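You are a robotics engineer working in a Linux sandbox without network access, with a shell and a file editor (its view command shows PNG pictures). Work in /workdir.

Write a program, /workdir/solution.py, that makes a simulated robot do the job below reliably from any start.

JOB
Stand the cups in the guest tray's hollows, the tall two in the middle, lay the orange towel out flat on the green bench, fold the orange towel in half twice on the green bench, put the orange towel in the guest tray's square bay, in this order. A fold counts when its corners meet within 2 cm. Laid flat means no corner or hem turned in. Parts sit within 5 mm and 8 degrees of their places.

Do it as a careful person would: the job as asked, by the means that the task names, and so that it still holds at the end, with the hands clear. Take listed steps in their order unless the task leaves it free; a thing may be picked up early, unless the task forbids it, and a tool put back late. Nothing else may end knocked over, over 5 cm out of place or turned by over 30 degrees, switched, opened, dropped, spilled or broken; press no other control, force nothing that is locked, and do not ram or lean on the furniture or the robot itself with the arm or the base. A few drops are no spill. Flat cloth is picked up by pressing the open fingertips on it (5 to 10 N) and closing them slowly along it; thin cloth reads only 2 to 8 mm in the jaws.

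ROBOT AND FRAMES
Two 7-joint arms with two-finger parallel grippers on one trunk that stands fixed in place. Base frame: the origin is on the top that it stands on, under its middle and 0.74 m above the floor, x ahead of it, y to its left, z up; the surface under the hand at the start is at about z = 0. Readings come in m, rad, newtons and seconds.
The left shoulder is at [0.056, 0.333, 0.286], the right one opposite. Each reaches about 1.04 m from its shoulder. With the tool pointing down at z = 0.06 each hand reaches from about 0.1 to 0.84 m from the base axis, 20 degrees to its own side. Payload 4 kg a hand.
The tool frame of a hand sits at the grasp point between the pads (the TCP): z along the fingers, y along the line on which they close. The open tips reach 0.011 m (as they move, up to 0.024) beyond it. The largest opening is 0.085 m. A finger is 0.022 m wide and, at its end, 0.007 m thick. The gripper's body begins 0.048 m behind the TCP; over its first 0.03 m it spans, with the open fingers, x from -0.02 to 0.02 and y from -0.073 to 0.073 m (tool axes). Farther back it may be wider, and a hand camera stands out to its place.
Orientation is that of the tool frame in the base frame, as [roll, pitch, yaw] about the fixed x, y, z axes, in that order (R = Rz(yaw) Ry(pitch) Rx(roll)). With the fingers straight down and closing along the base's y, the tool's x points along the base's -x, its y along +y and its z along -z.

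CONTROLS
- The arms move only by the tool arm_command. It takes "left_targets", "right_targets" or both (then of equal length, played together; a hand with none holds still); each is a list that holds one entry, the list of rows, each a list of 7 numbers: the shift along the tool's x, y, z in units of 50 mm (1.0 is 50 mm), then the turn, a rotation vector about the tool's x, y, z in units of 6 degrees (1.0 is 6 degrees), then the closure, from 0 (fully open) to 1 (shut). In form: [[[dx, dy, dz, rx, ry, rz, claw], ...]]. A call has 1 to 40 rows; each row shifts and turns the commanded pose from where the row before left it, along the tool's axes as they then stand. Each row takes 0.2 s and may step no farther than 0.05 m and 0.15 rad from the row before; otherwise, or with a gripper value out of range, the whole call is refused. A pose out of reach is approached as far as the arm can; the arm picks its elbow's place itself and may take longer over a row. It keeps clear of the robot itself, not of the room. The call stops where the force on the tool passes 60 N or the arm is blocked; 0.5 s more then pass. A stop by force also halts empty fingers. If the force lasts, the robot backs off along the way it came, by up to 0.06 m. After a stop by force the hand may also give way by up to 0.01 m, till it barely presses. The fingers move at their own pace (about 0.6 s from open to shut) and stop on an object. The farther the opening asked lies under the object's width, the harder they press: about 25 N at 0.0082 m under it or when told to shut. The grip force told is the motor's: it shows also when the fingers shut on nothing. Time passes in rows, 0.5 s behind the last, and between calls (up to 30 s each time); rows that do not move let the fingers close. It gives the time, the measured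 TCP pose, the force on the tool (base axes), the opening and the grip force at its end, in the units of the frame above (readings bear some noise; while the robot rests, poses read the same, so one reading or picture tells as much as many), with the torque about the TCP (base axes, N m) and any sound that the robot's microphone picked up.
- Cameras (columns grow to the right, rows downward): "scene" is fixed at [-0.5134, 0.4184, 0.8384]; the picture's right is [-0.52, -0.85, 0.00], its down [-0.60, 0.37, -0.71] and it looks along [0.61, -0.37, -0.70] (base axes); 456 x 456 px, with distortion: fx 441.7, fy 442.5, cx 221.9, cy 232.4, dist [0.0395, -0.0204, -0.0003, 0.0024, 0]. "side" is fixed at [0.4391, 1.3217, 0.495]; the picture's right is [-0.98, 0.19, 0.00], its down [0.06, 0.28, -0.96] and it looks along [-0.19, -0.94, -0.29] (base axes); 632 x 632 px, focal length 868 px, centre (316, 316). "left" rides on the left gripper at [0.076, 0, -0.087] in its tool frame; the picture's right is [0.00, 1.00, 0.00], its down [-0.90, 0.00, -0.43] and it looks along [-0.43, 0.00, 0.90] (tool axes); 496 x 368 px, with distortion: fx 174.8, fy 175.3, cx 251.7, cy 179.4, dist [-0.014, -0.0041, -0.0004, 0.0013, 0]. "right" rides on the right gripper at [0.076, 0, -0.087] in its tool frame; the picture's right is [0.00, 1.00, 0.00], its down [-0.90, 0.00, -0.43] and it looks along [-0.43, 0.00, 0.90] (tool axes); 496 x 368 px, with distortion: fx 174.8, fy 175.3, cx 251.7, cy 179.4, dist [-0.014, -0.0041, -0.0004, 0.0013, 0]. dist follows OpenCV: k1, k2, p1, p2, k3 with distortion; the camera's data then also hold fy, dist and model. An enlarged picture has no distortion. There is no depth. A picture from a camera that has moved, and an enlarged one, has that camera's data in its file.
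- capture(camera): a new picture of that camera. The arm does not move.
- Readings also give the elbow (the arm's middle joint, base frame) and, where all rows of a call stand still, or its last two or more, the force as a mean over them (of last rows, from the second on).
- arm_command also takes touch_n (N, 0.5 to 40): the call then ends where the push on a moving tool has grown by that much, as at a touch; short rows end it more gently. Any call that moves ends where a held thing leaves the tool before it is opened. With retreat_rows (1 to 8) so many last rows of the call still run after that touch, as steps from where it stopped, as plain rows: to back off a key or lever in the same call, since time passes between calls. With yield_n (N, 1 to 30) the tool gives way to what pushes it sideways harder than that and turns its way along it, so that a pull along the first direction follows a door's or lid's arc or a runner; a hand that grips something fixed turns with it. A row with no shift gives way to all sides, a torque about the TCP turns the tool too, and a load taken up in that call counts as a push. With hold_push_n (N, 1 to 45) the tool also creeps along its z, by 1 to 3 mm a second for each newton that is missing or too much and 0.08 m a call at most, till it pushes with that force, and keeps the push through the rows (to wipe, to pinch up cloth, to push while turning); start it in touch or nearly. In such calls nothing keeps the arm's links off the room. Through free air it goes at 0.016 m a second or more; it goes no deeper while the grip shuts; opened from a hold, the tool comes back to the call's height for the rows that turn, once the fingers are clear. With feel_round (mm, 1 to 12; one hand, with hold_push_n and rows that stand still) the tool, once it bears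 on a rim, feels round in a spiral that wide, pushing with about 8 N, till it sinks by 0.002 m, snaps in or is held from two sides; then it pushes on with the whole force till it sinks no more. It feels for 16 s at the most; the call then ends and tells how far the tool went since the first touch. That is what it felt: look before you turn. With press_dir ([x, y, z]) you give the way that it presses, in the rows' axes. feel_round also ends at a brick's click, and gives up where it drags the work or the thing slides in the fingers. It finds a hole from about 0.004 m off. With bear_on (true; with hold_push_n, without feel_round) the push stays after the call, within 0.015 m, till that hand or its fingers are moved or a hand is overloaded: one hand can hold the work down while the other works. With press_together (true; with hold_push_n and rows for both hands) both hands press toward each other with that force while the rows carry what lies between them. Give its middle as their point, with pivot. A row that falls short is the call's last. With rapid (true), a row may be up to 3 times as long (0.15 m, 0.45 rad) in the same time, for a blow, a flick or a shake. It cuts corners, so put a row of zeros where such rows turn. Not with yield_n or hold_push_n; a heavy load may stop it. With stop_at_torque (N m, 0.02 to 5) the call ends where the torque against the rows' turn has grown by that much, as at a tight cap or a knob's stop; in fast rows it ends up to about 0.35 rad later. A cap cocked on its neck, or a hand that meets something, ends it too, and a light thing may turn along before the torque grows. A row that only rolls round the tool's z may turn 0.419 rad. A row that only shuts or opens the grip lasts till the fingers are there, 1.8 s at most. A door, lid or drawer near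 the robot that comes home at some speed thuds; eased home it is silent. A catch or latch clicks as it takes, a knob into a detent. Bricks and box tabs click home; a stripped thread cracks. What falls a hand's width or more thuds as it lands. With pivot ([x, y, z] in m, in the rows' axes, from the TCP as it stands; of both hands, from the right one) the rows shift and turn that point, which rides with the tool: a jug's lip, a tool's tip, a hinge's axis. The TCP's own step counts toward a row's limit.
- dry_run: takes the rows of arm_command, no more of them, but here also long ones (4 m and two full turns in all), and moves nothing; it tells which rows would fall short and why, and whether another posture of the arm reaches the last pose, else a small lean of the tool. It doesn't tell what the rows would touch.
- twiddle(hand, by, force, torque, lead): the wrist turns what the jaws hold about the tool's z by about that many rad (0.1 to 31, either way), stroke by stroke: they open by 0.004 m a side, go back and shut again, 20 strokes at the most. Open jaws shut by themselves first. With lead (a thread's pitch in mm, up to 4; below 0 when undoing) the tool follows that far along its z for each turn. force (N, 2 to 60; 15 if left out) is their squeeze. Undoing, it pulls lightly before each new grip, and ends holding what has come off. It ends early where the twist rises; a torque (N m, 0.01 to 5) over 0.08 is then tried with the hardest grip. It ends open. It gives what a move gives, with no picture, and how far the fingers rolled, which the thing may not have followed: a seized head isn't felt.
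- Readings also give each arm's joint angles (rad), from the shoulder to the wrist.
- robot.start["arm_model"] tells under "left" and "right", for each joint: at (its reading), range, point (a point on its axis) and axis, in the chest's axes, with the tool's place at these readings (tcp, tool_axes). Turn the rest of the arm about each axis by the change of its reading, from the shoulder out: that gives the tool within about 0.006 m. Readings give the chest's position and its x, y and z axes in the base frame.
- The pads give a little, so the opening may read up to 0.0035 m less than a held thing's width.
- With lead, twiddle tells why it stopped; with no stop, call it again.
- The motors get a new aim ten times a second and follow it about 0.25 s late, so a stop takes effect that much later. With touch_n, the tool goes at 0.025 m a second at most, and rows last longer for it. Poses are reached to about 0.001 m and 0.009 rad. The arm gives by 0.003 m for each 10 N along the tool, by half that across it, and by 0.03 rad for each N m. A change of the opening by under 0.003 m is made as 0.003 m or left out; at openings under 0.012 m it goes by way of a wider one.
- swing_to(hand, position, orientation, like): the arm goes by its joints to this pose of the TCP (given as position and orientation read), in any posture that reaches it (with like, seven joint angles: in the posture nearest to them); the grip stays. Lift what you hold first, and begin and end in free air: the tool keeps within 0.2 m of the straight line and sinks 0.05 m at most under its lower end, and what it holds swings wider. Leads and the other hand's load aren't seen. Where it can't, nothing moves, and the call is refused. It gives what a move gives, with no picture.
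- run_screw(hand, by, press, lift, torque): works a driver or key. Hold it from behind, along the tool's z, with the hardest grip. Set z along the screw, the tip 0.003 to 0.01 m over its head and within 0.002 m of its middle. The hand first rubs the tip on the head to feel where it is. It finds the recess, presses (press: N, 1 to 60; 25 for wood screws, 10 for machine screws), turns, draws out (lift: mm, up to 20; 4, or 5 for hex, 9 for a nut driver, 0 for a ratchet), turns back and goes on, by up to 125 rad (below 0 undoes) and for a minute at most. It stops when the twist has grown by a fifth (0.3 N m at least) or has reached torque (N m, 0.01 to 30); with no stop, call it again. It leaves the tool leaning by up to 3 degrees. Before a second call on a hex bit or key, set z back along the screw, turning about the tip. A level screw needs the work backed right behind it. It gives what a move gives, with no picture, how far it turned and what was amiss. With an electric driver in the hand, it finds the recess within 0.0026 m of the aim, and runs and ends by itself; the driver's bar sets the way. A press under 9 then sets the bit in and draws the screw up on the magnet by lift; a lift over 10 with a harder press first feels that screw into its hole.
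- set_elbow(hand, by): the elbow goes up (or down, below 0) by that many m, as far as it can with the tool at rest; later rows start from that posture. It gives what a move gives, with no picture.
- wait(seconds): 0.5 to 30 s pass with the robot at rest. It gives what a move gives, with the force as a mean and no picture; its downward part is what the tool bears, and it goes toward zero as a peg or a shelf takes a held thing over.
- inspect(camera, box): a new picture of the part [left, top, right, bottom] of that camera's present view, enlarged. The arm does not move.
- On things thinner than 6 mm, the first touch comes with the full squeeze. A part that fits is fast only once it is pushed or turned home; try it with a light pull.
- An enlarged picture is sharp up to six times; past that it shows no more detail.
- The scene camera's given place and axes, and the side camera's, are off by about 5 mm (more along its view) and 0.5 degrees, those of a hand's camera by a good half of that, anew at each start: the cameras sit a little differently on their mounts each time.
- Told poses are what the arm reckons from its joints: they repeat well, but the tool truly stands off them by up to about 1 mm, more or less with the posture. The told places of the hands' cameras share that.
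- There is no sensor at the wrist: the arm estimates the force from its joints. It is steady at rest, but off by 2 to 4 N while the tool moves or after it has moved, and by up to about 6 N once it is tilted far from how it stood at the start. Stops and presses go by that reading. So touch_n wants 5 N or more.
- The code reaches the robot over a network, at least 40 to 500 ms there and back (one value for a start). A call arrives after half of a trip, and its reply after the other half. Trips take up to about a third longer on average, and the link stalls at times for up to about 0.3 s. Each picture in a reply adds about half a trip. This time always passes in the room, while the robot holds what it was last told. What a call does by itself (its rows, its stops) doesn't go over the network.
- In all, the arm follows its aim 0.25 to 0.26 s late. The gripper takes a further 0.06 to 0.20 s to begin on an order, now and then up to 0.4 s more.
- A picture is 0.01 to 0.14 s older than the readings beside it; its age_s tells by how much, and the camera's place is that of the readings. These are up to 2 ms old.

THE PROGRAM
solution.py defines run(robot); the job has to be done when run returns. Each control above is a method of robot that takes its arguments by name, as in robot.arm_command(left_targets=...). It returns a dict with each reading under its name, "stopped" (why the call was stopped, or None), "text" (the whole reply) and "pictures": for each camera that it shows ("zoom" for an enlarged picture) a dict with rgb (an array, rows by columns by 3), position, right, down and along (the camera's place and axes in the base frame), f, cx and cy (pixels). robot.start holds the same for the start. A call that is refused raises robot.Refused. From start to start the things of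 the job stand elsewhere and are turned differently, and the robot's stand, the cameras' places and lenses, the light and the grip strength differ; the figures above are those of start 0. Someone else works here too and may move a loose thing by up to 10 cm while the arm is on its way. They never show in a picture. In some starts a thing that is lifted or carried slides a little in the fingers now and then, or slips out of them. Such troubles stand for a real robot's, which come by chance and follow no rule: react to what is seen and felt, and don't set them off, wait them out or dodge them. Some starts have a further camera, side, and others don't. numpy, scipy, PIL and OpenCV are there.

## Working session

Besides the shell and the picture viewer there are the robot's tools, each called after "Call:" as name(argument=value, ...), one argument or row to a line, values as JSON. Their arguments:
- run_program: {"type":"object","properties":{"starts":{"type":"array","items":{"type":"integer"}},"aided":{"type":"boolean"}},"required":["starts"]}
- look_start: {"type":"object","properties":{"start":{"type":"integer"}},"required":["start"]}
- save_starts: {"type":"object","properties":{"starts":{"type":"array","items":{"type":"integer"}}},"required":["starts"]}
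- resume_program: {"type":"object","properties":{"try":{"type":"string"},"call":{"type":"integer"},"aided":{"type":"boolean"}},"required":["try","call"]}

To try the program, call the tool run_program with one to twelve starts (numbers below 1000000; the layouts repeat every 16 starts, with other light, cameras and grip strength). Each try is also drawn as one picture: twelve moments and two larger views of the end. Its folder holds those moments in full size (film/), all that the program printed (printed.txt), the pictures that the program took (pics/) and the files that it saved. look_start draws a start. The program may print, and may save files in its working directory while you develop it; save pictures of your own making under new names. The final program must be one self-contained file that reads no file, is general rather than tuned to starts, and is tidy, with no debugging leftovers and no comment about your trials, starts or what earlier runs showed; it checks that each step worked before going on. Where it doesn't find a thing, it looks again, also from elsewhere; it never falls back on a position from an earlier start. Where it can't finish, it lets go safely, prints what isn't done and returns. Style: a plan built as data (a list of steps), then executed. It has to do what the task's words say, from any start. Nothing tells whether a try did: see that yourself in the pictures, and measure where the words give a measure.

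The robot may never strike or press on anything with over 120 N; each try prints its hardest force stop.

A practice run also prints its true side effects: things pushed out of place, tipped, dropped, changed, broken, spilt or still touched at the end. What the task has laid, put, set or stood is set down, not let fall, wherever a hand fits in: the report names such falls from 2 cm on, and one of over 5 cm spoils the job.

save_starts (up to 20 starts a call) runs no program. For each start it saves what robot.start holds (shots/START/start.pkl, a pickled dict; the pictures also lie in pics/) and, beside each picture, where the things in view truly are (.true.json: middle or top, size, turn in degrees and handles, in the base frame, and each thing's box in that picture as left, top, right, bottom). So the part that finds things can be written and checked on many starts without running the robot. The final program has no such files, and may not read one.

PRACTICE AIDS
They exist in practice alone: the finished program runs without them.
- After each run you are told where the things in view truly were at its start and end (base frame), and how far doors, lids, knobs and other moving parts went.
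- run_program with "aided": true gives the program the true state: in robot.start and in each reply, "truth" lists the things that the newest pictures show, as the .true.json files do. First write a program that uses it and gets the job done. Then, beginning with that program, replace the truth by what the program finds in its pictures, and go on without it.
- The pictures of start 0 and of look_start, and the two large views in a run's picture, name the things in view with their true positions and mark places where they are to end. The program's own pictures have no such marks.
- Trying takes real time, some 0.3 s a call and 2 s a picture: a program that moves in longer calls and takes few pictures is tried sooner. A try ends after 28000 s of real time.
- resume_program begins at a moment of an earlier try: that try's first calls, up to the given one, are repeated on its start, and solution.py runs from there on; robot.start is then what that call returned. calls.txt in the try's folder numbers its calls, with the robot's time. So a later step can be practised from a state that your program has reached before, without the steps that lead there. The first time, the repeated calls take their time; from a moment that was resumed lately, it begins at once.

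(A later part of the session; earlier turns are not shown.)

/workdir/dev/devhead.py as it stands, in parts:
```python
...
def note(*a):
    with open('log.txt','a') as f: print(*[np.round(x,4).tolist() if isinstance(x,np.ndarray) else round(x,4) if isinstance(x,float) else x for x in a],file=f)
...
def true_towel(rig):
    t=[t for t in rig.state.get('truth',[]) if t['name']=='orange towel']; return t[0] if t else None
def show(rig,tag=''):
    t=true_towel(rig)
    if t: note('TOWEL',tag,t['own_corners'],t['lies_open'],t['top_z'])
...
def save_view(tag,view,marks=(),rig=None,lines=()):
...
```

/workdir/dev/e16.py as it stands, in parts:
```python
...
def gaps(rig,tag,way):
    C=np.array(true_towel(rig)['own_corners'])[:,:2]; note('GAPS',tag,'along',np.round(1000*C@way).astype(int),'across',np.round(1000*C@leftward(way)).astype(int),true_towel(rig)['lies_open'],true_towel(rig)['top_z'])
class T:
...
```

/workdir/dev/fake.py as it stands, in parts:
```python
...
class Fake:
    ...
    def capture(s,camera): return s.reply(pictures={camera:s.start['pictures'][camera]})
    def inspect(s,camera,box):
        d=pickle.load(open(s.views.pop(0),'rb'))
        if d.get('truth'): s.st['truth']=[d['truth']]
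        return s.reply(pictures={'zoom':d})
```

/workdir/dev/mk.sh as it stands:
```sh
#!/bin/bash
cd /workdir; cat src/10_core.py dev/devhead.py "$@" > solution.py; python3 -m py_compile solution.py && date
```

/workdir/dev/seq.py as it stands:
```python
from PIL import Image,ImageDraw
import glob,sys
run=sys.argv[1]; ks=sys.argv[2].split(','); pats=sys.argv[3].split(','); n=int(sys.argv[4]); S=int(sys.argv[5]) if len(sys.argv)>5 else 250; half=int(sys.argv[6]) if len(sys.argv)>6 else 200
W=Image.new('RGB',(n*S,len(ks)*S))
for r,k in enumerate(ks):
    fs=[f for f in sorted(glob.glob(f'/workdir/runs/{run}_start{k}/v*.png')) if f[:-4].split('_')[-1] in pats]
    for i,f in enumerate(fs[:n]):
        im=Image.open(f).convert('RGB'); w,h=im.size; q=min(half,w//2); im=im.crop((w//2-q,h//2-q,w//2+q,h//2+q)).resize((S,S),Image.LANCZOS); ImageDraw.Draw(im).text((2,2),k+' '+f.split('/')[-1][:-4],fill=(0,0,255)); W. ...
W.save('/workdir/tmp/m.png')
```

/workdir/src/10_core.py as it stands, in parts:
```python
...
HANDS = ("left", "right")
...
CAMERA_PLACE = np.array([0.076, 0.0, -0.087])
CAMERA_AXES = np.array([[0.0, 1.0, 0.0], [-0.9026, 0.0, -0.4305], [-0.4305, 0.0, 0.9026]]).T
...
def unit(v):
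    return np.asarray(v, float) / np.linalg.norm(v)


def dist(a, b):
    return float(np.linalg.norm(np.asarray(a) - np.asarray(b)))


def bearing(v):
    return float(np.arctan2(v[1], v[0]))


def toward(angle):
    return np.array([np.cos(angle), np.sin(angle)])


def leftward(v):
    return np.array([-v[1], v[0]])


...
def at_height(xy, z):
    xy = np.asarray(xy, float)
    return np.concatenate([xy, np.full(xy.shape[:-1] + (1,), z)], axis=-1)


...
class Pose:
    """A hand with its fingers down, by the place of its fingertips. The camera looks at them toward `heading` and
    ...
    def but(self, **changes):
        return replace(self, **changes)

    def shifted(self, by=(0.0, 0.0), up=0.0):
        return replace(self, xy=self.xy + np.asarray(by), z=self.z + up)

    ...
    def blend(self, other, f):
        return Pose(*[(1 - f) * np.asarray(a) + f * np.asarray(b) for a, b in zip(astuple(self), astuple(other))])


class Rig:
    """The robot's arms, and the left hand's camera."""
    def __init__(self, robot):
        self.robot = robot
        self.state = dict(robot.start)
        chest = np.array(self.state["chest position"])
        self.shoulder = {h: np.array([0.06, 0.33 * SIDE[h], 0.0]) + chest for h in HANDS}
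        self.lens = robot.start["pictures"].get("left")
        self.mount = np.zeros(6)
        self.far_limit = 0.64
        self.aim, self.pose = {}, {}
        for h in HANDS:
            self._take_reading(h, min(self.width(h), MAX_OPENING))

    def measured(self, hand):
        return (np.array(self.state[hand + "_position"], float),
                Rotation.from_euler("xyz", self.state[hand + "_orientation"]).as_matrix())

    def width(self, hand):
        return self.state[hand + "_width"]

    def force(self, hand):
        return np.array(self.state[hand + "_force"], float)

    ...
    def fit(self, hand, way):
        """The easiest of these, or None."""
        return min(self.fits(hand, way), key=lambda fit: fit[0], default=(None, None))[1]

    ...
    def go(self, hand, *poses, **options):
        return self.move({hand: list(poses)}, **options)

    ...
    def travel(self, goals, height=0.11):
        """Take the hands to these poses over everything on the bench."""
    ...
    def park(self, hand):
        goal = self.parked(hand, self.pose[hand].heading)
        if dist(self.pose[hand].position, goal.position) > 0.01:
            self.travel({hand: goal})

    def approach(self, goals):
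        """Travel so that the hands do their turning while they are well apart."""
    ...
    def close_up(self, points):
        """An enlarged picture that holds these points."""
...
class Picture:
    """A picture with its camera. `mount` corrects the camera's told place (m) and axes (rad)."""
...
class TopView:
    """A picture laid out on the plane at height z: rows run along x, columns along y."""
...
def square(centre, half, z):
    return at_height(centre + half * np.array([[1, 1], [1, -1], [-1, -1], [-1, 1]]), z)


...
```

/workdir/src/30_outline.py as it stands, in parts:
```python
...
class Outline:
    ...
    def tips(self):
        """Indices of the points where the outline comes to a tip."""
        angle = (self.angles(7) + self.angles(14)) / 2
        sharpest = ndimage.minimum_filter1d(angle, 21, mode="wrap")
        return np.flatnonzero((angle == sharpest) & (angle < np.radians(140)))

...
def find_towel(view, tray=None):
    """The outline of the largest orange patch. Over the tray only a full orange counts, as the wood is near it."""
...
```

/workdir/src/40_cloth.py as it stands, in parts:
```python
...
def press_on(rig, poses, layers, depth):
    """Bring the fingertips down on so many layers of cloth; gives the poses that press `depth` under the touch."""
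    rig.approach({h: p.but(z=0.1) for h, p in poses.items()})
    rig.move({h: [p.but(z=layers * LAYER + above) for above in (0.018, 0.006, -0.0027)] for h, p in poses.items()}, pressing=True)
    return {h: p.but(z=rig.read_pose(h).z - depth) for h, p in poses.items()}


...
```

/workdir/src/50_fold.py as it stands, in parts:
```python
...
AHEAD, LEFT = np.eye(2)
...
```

View /workdir/tmp/m.png

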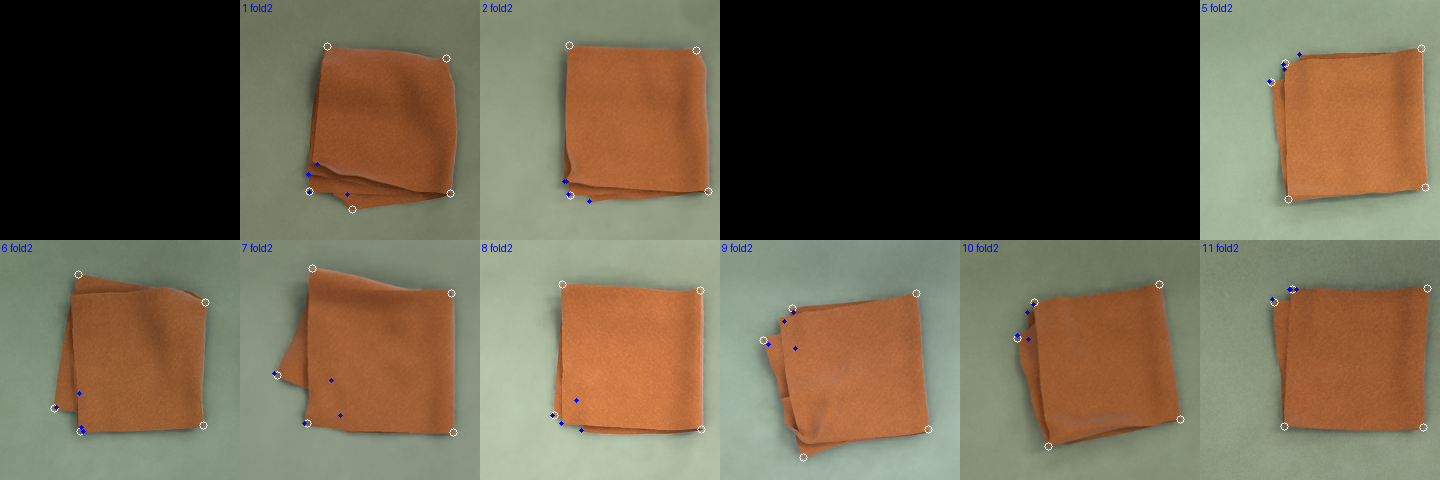

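```bash
cd /workdir && cat > dev/e17lib.py <<'E'
def variant(): return int(os.getcwd().split('start')[-1].split('/')[0].split('_')[0])
def gaps(rig,tag,way=np.array([0,1.])):
    t=true_towel(rig); C=np.array(t['own_corners']); note('GAPS',tag,'along',np.round(1000*C[:,:2]@way).astype(int),'across',np.round(1000*C[:,:2]@leftward(way)).astype(int),t['lies_open'],t['top_z'],'z',np.round(1000*C[:,2]).astype(int))
class T:
    def covers(self,grid,m): return np.all(np.abs(grid-self.c)<np.array([0.132,0.122])+m,axis=-1)
TRAY=T()
class Job:
    def __init__(s,robot):
        if 'left' not in robot.start['pictures']: robot.start['pictures']['left']=robot.capture(camera='left')['pictures']['left']
        s.rig=Rig(robot); c=TRAY.c=np.array({6:[.37,.23],9:[.37,.38],11:[.42,.28]}.get(variant()%16,[.42,.23])); s.tray=TRAY; TRAY.bay=c+[0.032,0]
        s.work=np.array([c[0]+0.01,min(0.0,c[1]-0.32)]); s.laid=None; s.missed=[]; s.off=np.zeros(2)
    def allows(s,p): return not TRAY.covers(p.xy,0.03) and all(dist(p.xy,m)>0.009 for m in s.missed)
    def look(s,c,half=0.2,tag='s',z=0.003):
        rig=s.rig; rig.park('right')
        for _ in range(3):
            at=np.array([min(c[0]+0.02,0.5),max(c[1],-0.12)])
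            rig.travel({'left':rig.fit('left',[Pose(at,0.33,0.0 if at[1]<0.2 else 0.7)])[0]})
            P=rig.close_up(square(c,half,0)); v=TopView(P,c,half+0.03,z); o=find_towel(v,TRAY)
            if o.whole: break
            c=o.centre
        if tag=='s' and o.area<0.035: v=TopView(P,c,half+0.03,0.012); o=find_towel(v,TRAY)
        show(rig,tag); save_view(tag,v,o.line[o.tips()],rig); s.towel=o
        if tag=='s': note('AREA',o.area,o.sides,o.lacks,true_towel(rig)['lies_open'])
SHOT=[0]
def snap(rig,tag,cam,c,half=0.07):
    """enlarged picture of a camera round a 3D point"""
    if cam in HANDS:
        p,R=rig.measured(cam); s=(np.asarray(c)-p-R@CAMERA_PLACE)@R@CAMERA_AXES; f,cx,cy,W,H=175,250,182,496,368
    else:
        P=Picture(pickle.load(open(f'/workdir/shots/{variant()%16}/start.pkl','rb'))['pictures'][cam]); s=(np.asarray(c)-P.position)@P.axes; f=P.focal[0]; cx,cy=P.centre; H,W=P.rgb.shape[:2]
    u=np.array([cx,cy])+f*s[:2]/s[2]; r=half*f/s[2]
    box=[int(np.clip(v,0,n)) for v,n in zip((u[0]-r,u[1]-0.75*r,u[0]+r,u[1]+0.75*r),(W,H,W,H))]
    d=rig.robot.inspect(camera=cam,box=box)['pictures']['zoom']; im=cv2.resize(np.asarray(d['rgb'])[...,::-1],(400,300),interpolation=cv2.INTER_AREA)
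    cv2.putText(im,tag,(3,14),0,0.5,(255,0,0),1); cv2.imwrite(f'p{SHOT[0]:02d}_{tag}.png',im); SHOT[0]+=1
def run(robot):
    try: main(robot)
    except Exception:
        import traceback; note(traceback.format_exc()); print('failed')
E
cat > dev/e17.py <<'E'
def main(robot):
    job=Job(robot); rig=job.rig; C=np.array(true_towel(rig)['own_corners'])[:,:2]; gaps(rig,'start')
    for sgn,depth in((1,0.036),(-1,0.053)):
        corner=C[sgn*C[:,1]>sgn*C[:,1].mean()].mean(0); inward=-sgn*LEFT; w=depth+0.014
        g=Pose(corner-0.03*AHEAD+inward*(depth-w/2),0.0,0.0,w,0.0,-sgn*0.002/w)
        g=rig.fit('left',[g])[0]; note('G',g)
        start=press_on(rig,{'left':g},2,0.003)['left']; shut=start.shifted(inward*w/2).but(opening=0.0); look=at_height(corner-0.03*AHEAD+0.02*inward,0.01)
        rig.go('left',start,start,start,pressing=True); note('TQ',rig.state['left_torque'],rig.force('left'))
        rig.go('left',*[start.blend(shut,f) for f in np.linspace(0,0.5,5)],pressing=True); gaps(rig,'half'); snap(rig,'half','left',look,0.05)
        rig.go('left',*[start.blend(shut,f) for f in np.linspace(0.6,1,5)],*[shut.shifted(up=u) for u in(0.003,0.005,0.01,0.025)]); note('HELD',[rig.width('left')]); gaps(rig,'held'); snap(rig,'held','left',look,0.05)
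        low=shut.but(z=0.006); ap=start.but(z=0.006)
        rig.go('left',low,*[low.blend(ap,f) for f in np.linspace(0,1,5)],ap.but(z=0.05),ap.but(z=0.1)); gaps(rig,'opened'); snap(rig,'opened','left',look,0.05)
    job.look(job.work,0.18,'fold1')
E
cat > dev/sh.sh <<'E'
#!/bin/bash
# show last run's log and montage
cd /workdir; d=$(ls -d runs/* | tail -${1:-1}); for x in $d; do echo "== $x"; grep -vE "^(  t|TOWEL|G )" $x/log.txt | cut -c1-220; done
python3 - $d <<'P'
import sys,glob
from PIL import Image
rows=[sorted(glob.glob(d+'/p*.png'))+sorted(glob.glob(d+'/v*.png')) for d in sys.argv[1:]]
n=min(7,max(len(r) for r in rows)); rows=[r[i:i+n] for r in rows for i in range(0,len(r),n)]; w,h=280,210
W=Image.new('RGB',(n*w,len(rows)*h))
for j,r in enumerate(rows):
    for i,f in enumerate(r):
        im=Image.open(f).convert('RGB')
        if '/v' in f:
            a,b=im.size; q=min(a//2,160) if 'fold1' in f else 130; im=im.crop((a//2-q,b//2-q*3//4,a//2+q,b//2+q*3//4))
        W.paste(im.resize((w,h),Image.LANCZOS),(i*w,j*h))
W.save('/workdir/tmp/m.png')
P
E
chmod +x dev/sh.sh; cat > dev/mk2.sh <<'E'
#!/bin/bash
cd /workdir; dev/mk.sh src/30_outline.py src/40_cloth.py src/45_spread.py src/50_fold.py dev/e17lib.py "$@"
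E
chmod +x dev/mk2.sh; dev/mk2.sh dev/e17.py; for k in 0 1 6 9 10; do echo -n "$k: "; python3 - $k <<'E'
import sys,glob
k=sys.argv[1]; n=[f for f in sorted(glob.glob(f'/workdir/runs/019_start{k}/v*.png')) if 'plan' not in f]; i=[j for j,f in enumerate(n) if 'fold1' in f][0]
L=[l for l in open(f'/workdir/runs/019_start{k}/calls.txt') if 'inspect' in l]; print(i,len(n),len(L),L[i].strip(),'|',L[i+1].strip())
E
done; grep -B1 "TOWEL fold1" runs/019_start0/log.txt | head -2 | cut -c1-60
```

```text
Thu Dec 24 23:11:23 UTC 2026
0: 5 20 25 51 166.0 s inspect | 59 191.7 s inspect
1: 3 11 11 37 128.1 s inspect | 45 156.3 s inspect
6: 3 11 13 27 75.6 s inspect | 38 115.0 s inspect
9: 3 8 9 36 114.1 s inspect | 44 142.0 s inspect
10: 3 15 19 35 104.5 s inspect | 43 131.5 s inspect
  t 165.6 arm | l [0.4502,-0.0899,0.3401] F[-0.9,-0.1,-1.0] 
TOWEL fold1 [[0.48, 0.05, 0.001], [0.481, -0.227, 0.004], [0
```

```bash
cd /workdir && cat > dev/callno.py <<'E'
import sys,glob
run,tag=sys.argv[1:3]
for d in sorted(glob.glob(f'/workdir/runs/{run}_start*'),key=lambda d:int(d.split('start')[1])):
    t=None; out=[]; calls=[l.split() for l in open(d+'/calls.txt') if l[0].isdigit()]
    for l in open(d+'/log.txt'):
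        if l.startswith('  t'): t=float(l.split()[1])
        if l.startswith('TOWEL '+tag+' '): out.append(next((f'{c[0]}({c[1]}s)' for c in calls if float(c[1])>t and c[3]=='inspect'),None))
    print(d.split('/')[-1],out)
E
python3 dev/callno.py 019 fold1
```

```text
019_start0 ['51(166.0s)', '167(526.5s)', '173(545.3s)']
019_start1 ['37(128.1s)']
019_start2 ['57(180.4s)', '139(445.3s)']
019_start3 []
019_start4 []
019_start5 []
019_start6 ['38(115.0s)']
019_start7 []
019_start8 []
019_start9 ['36(114.1s)']
019_start10 ['35(104.5s)']
019_start11 ['45(147.7s)']
```

Call:
resume_program(
  try="019_start10",
  call=35,
  aided=true,
)

```text
start 10: the program ran to its end; ended at 132 s after 21 calls; force stops 0; side effects: none; picture: runs/020_start10/film.png
truly, at the start (base frame, m): low tasting cup middle [0.24, 0.305, 0.014], turned 94.0 degrees; tall aroma cup middle [0.233, 0.245, 0.025], turned -179.0 degrees; tall aroma cup middle [0.215, 0.121, 0.025], turned -152.0 degrees; low tasting cup middle [0.048, 0.151, 0.014], turned 37.0 degrees; orange towel middle [0.375, -0.149, 0.015], its own corners [[0.401, -0.065, 0.002], [0.353, -0.127, 0.001], [0.272, -0.215, 0.001], [0.48, -0.139, 0.002]], 24% lying open; green bench top [0.345, -0.195, 0.0], turned -90.0 degrees; guest tray's square bay top [0.452, 0.23, 0.006], turned -90.0 degrees; guest tray middle [0.42, 0.23, 0.009], turned -90.0 degrees
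truly, at the end (base frame, m): low tasting cup middle [0.24, 0.305, 0.014], turned 94.0 degrees; tall aroma cup middle [0.233, 0.245, 0.025], turned -179.0 degrees; tall aroma cup middle [0.215, 0.121, 0.025], turned -152.0 degrees; low tasting cup middle [0.048, 0.151, 0.014], turned 37.0 degrees; orange towel middle [0.425, -0.09, 0.004], its own corners [[0.482, 0.041, 0.007], [0.485, -0.205, 0.001], [0.487, -0.21, 0.001], [0.483, 0.041, 0.019]], 48% lying open; green bench top [0.345, -0.195, 0.0], turned -90.0 degrees; guest tray's square bay top [0.452, 0.23, 0.006], turned -90.0 degrees; folded teal t-shirt middle [0.33, -0.61, 0.031], turned -89.0 degrees; folded teal t-shirt middle [0.34, -0.606, 0.01], turned -91.0 degrees; teal t-shirt middle [0.629, -0.624, 0.032], its own corners (two of the hem, then the upper outer ends) [[0.611, -0.685, 0.007], [0.605, -0.625, 0.006], [0.609, -0.542, 0.006], [0.662, -0.693, 0.006]], the middle of its top edge [0.649, -0.57, 0.011], 22% lying open; bamboo basket middle [0.62, -0.63, 0.03], turned -90.0 degrees
```

```bash
cd /workdir && dev/sh.sh
```

```text
== runs/020_start10
GAPS start along [48, -228, -230, 45] across [-483, -483, -485, -486] 0.51 0.014 z [1, 1, 8, 3]
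TQ [-0.08, -0.01, 0.13] [-2.1, 1.6, 6.5]
GAPS half along [41, -226, -228, 36] across [-480, -484, -485, -481] 0.51 0.028 z [12, 1, 9, 28]
HELD [0.0032]
GAPS held along [25, -225, -227, 16] across [-474, -484, -485, -479] 0.47 0.054 z [26, 2, 9, 54]
GAPS opened along [42, -225, -227, 42] across [-482, -484, -485, -483] 0.5 0.023 z [6, 2, 9, 19]
TQ [0.23, -0.04, 0.03] [-2.5, 0.4, 6.1]
GAPS half along [40, -216, -218, 41] across [-483, -480, -482, -484] 0.47 0.022 z [6, 5, 7, 19]
HELD [0.0032]
GAPS held along [41, -183, -184, 41] across [-482, -480, -483, -483] 0.44 0.045 z [7, 21, 30, 19]
GAPS opened along [41, -205, -210, 41] across [-482, -485, -487, -483] 0.48 0.022 z [7, 1, 1, 19]
```

View /workdir/tmp/m.png

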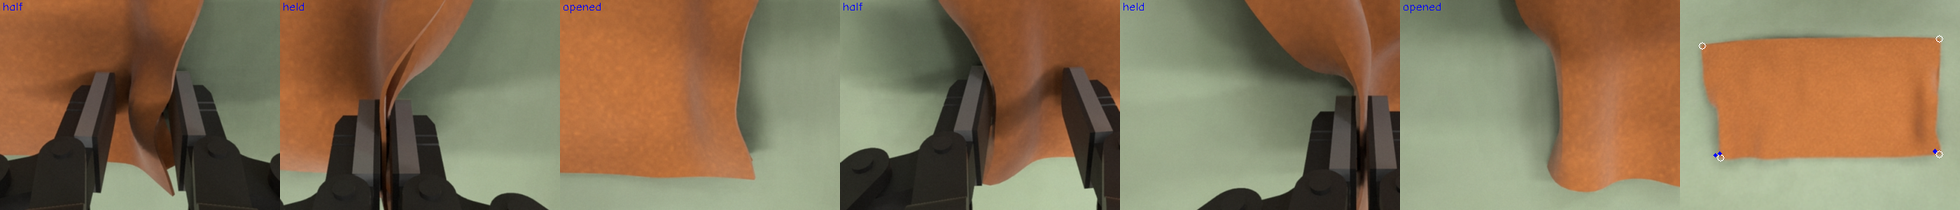

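```bash
cd /workdir && cat > dev/e18.py <<'E'
DEPTH,OFFC,HEIGHT,SHORT,TILT=0.036,0.055,0.075,0.012,0.0
def main(robot):
    job=Job(robot); rig=job.rig; C=np.array(true_towel(rig)['own_corners'])[:,:2]; gaps(rig,'start')
    near=C[C[:,1]>C[:,1].mean()].mean(0); far=C[C[:,1]<C[:,1].mean()].mean(0); way=unit(far-near)
    spine=leftward(way)*np.sign(leftward(way)@(np.array(true_towel(rig)['centre'][:2])-near)); w=DEPTH+0.014
    g=Pose(near+OFFC*spine+way*(DEPTH-w/2),0.0,bearing(way)+np.pi/2,w,0.0,-0.002/w)
    g=rig.fit('left',[g])[0]; note('G',g); sg=np.sign(leftward(toward(g.heading))@-way)
    rig.approach({'left':g.but(z=0.1)})
    start=press_on(rig,{'left':g},2,0.003)['left']; shut=start.shifted(way*w/2).but(opening=0.0); mid=at_height((near+far)/2+0.068*spine,0.04)
    rig.go('left',*[start.blend(shut,f) for f in np.linspace(0,1,9)],*[shut.shifted(up=u) for u in(0.003,0.005,0.01,0.02)]); note('HELD',[rig.width('left')]); gaps(rig,'held')
    a=shut.but(z=0.02); b=shut.but(xy=far+OFFC*spine-way*(DEPTH+SHORT),z=0.016,roll=sg*TILT)
    arc=[a.blend(b,(1-np.cos(t))/2).shifted(up=(HEIGHT-0.018)*np.sin(t)) for t in np.linspace(0,np.pi,17)[1:]]
    for i,tag in enumerate(('a1','a2','a3','a4')):
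        rig.go('left',*arc[4*i:4*i+4],step=0.02); gaps(rig,tag)
        if i: snap(rig,tag,'scene',mid,0.17)
    ap=b.but(opening=0.03)
    rig.go('left',b.blend(ap,0.5),ap,ap,ap.but(z=0.05),ap.but(z=0.1)); gaps(rig,'opened'); snap(rig,'opened','scene',mid,0.17); snap(rig,'opened','left',at_height(b.xy,0.01),0.1)
    s=b.but(roll=0.0).shifted(-way*0.035)
    rig.go('left',s.but(z=0.08),s.but(z=0.03),s.but(z=0.012),s.shifted(way*0.075).but(z=0.009),s.shifted(way*0.075).but(z=0.08),step=0.015); gaps(rig,'wiped'); snap(rig,'wiped','scene',mid,0.17)
    job.look((near+3*far)/4+0.068*spine,0.14,'fold2',0.006)
E
dev/mk2.sh dev/e18.py
```

```text
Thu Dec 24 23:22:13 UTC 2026
```

Call:
resume_program(
  try="019_start10",
  call=35,
  aided=true,
)

```text
start 10: the program ran to its end; ended at 129 s after 19 calls; force stops 0; side effects: none; picture: runs/021_start10/film.png
truly, at the start (base frame, m): low tasting cup middle [0.24, 0.305, 0.014], turned 94.0 degrees; tall aroma cup middle [0.233, 0.245, 0.025], turned -179.0 degrees; tall aroma cup middle [0.215, 0.121, 0.025], turned -152.0 degrees; low tasting cup middle [0.048, 0.151, 0.014], turned 37.0 degrees; orange towel middle [0.375, -0.149, 0.015], its own corners [[0.401, -0.065, 0.002], [0.353, -0.127, 0.001], [0.272, -0.215, 0.001], [0.48, -0.139, 0.002]], 24% lying open; green bench top [0.345, -0.195, 0.0], turned -90.0 degrees; guest tray's square bay top [0.452, 0.23, 0.006], turned -90.0 degrees; guest tray middle [0.42, 0.23, 0.009], turned -90.0 degrees
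truly, at the end (base frame, m): low tasting cup middle [0.24, 0.305, 0.014], turned 94.0 degrees; tall aroma cup middle [0.233, 0.245, 0.025], turned -179.0 degrees; tall aroma cup middle [0.215, 0.121, 0.025], turned -152.0 degrees; low tasting cup middle [0.048, 0.151, 0.014], turned 37.0 degrees; orange towel middle [0.421, -0.162, 0.004], its own corners [[0.482, -0.226, 0.011], [0.483, -0.228, 0.001], [0.485, -0.229, 0.007], [0.486, -0.226, 0.008]], 27% lying open; green bench top [0.345, -0.195, 0.0], turned -90.0 degrees; guest tray's square bay top [0.452, 0.23, 0.006], turned -90.0 degrees; folded teal t-shirt middle [0.33, -0.61, 0.031], turned -89.0 degrees; folded teal t-shirt middle [0.34, -0.606, 0.01], turned -91.0 degrees; teal t-shirt middle [0.629, -0.624, 0.032], its own corners (two of the hem, then the upper outer ends) [[0.611, -0.685, 0.007], [0.605, -0.625, 0.006], [0.609, -0.542, 0.006], [0.662, -0.693, 0.006]], the middle of its top edge [0.649, -0.57, 0.011], 22% lying open; bamboo basket middle [0.62, -0.63, 0.03], turned -90.0 degrees
```

```bash
cd /workdir && dev/sh.sh
```

```text
== runs/021_start10
GAPS start along [48, -228, -230, 45] across [-483, -483, -485, -486] 0.51 0.014 z [1, 1, 8, 3]
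HELD [0.0053]
GAPS held along [34, -227, -229, 35] across [-473, -483, -485, -476] 0.48 0.035 z [21, 2, 9, 30]
GAPS a1 along [6, -227, -229, 6] across [-471, -483, -485, -475] 0.43 0.08 z [65, 2, 9, 73]
GAPS a2 along [-63, -227, -229, -62] across [-473, -483, -485, -477] 0.34 0.098 z [79, 2, 9, 87]
GAPS a3 along [-131, -227, -229, -131] across [-473, -483, -485, -476] 0.28 0.081 z [61, 2, 9, 70]
GAPS a4 along [-163, -227, -229, -162] across [-477, -483, -484, -479] 0.27 0.044 z [19, 2, 9, 27]
GAPS opened along [-216, -227, -229, -223] across [-482, -483, -485, -485] 0.27 0.02 z [19, 1, 8, 15]
GAPS wiped along [-226, -228, -229, -226] across [-482, -483, -485, -486] 0.27 0.019 z [11, 1, 7, 8]
```

View /workdir/tmp/m.png

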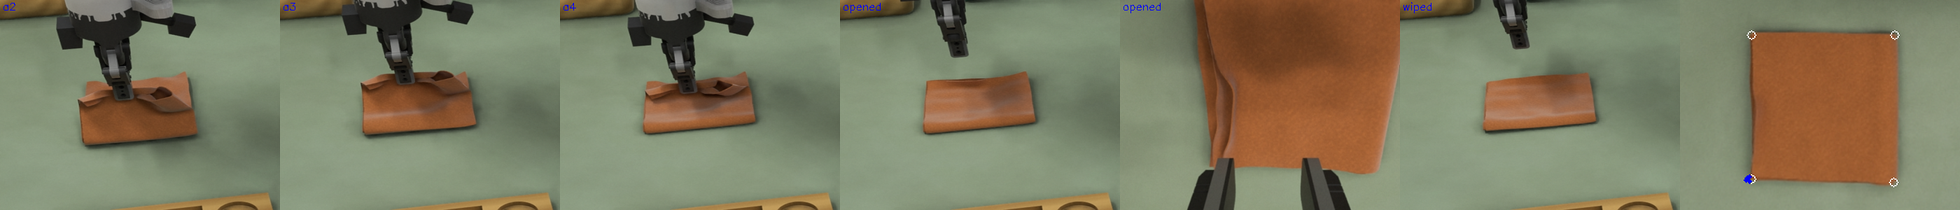

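```bash
cd /workdir && python3 dev/seq.py 019 0,2,3,4,5,7,8,11 plan,s 9 200 220; for k in 5 7 8; do echo == $k; grep -E "^(TOWEL s|AREA|EDGE)" runs/019_start$k/log.txt | tail -3 | cut -c1-200; tail -12 runs/019_start$k/log.txt | grep -v "^  t" | head -3; done
```

```text
== 5
EDGE False 0.0499 {'left': Pose(xy=array([ 0.3467191 , -0.02897488]), z=0.0, heading=np.float64(-0.1726323172823691), opening=0.035, lean=np.float64(0.0), roll=0.0), 'right': Pose(xy=array([ 0.2646035
TOWEL s [[0.566, 0.043, 0.001], [0.578, -0.223, 0.003], [0.325, -0.247, 0.001], [0.306, 0.023, 0.013]] 0.95 0.021
AREA 0.0715 [0.2676, 0.2533, 0.2602, 0.259] [0.0077, 0.0014, 0.0102, 0.0041] 0.95
    job.look(job.work)
    ~~~~~~~~^^^^^^^^^^
  File "solution.py", line 902, in look
== 7
EDGE False 0.0511 {'left': Pose(xy=array([0.6074399 , 0.01125953]), z=0.0, heading=np.float64(-0.1856886128070372), opening=0.035, lean=np.float64(-0.12), roll=0.0), 'right': Pose(xy=array([ 0.5665771
TOWEL s [[0.316, 0.002, 0.003], [0.367, -0.267, 0.001], [0.607, -0.204, 0.007], [0.579, 0.044, 0.001]] 0.91 0.025
AREA 0.0696 [0.2697, 0.2284, 0.2641, 0.2663] [0.0025, 0.0031, 0.0046, 0.0103] 0.91
  File "solution.py", line 802, in stretch_side
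    stretch(rig, a + 0.032 * along + 0.025 * leftward(along), b - 0.032 * along + 0.025 * leftward(along),
    ~~~~~~~^^^^^^^^^^^^^^^^^^^^^^^^^^^^^^^^^^^^^^^^^^^^^^^^^^^^^^^^^^^^^^^^^^^^^^^^^^^^^^^^^^^^^^^^^^^^^^^
== 8
AREA 0.0699 [0.2523, 0.2655, 0.2617, 0.249] [0.0068, 0.0022, 0.0043, 0.0054] 0.94
TOWEL s [[0.456, -0.254, 0.007], [0.494, 0.013, 0.001], [0.227, 0.05, 0.001], [0.193, -0.218, 0.002]] 0.96 0.013
AREA 0.0719 [0.2619, 0.2638, 0.2669, 0.2672] [0.0015, 0.0004, 0.003, 0.0015] 0.96
  File "solution.py", line 802, in stretch_side
    stretch(rig, a + 0.032 * along + 0.025 * leftward(along), b - 0.032 * along + 0.025 * leftward(along),
    ~~~~~~~^^^^^^^^^^^^^^^^^^^^^^^^^^^^^^^^^^^^^^^^^^^^^^^^^^^^^^^^^^^^^^^^^^^^^^^^^^^^^^^^^^^^^^^^^^^^^^^
```

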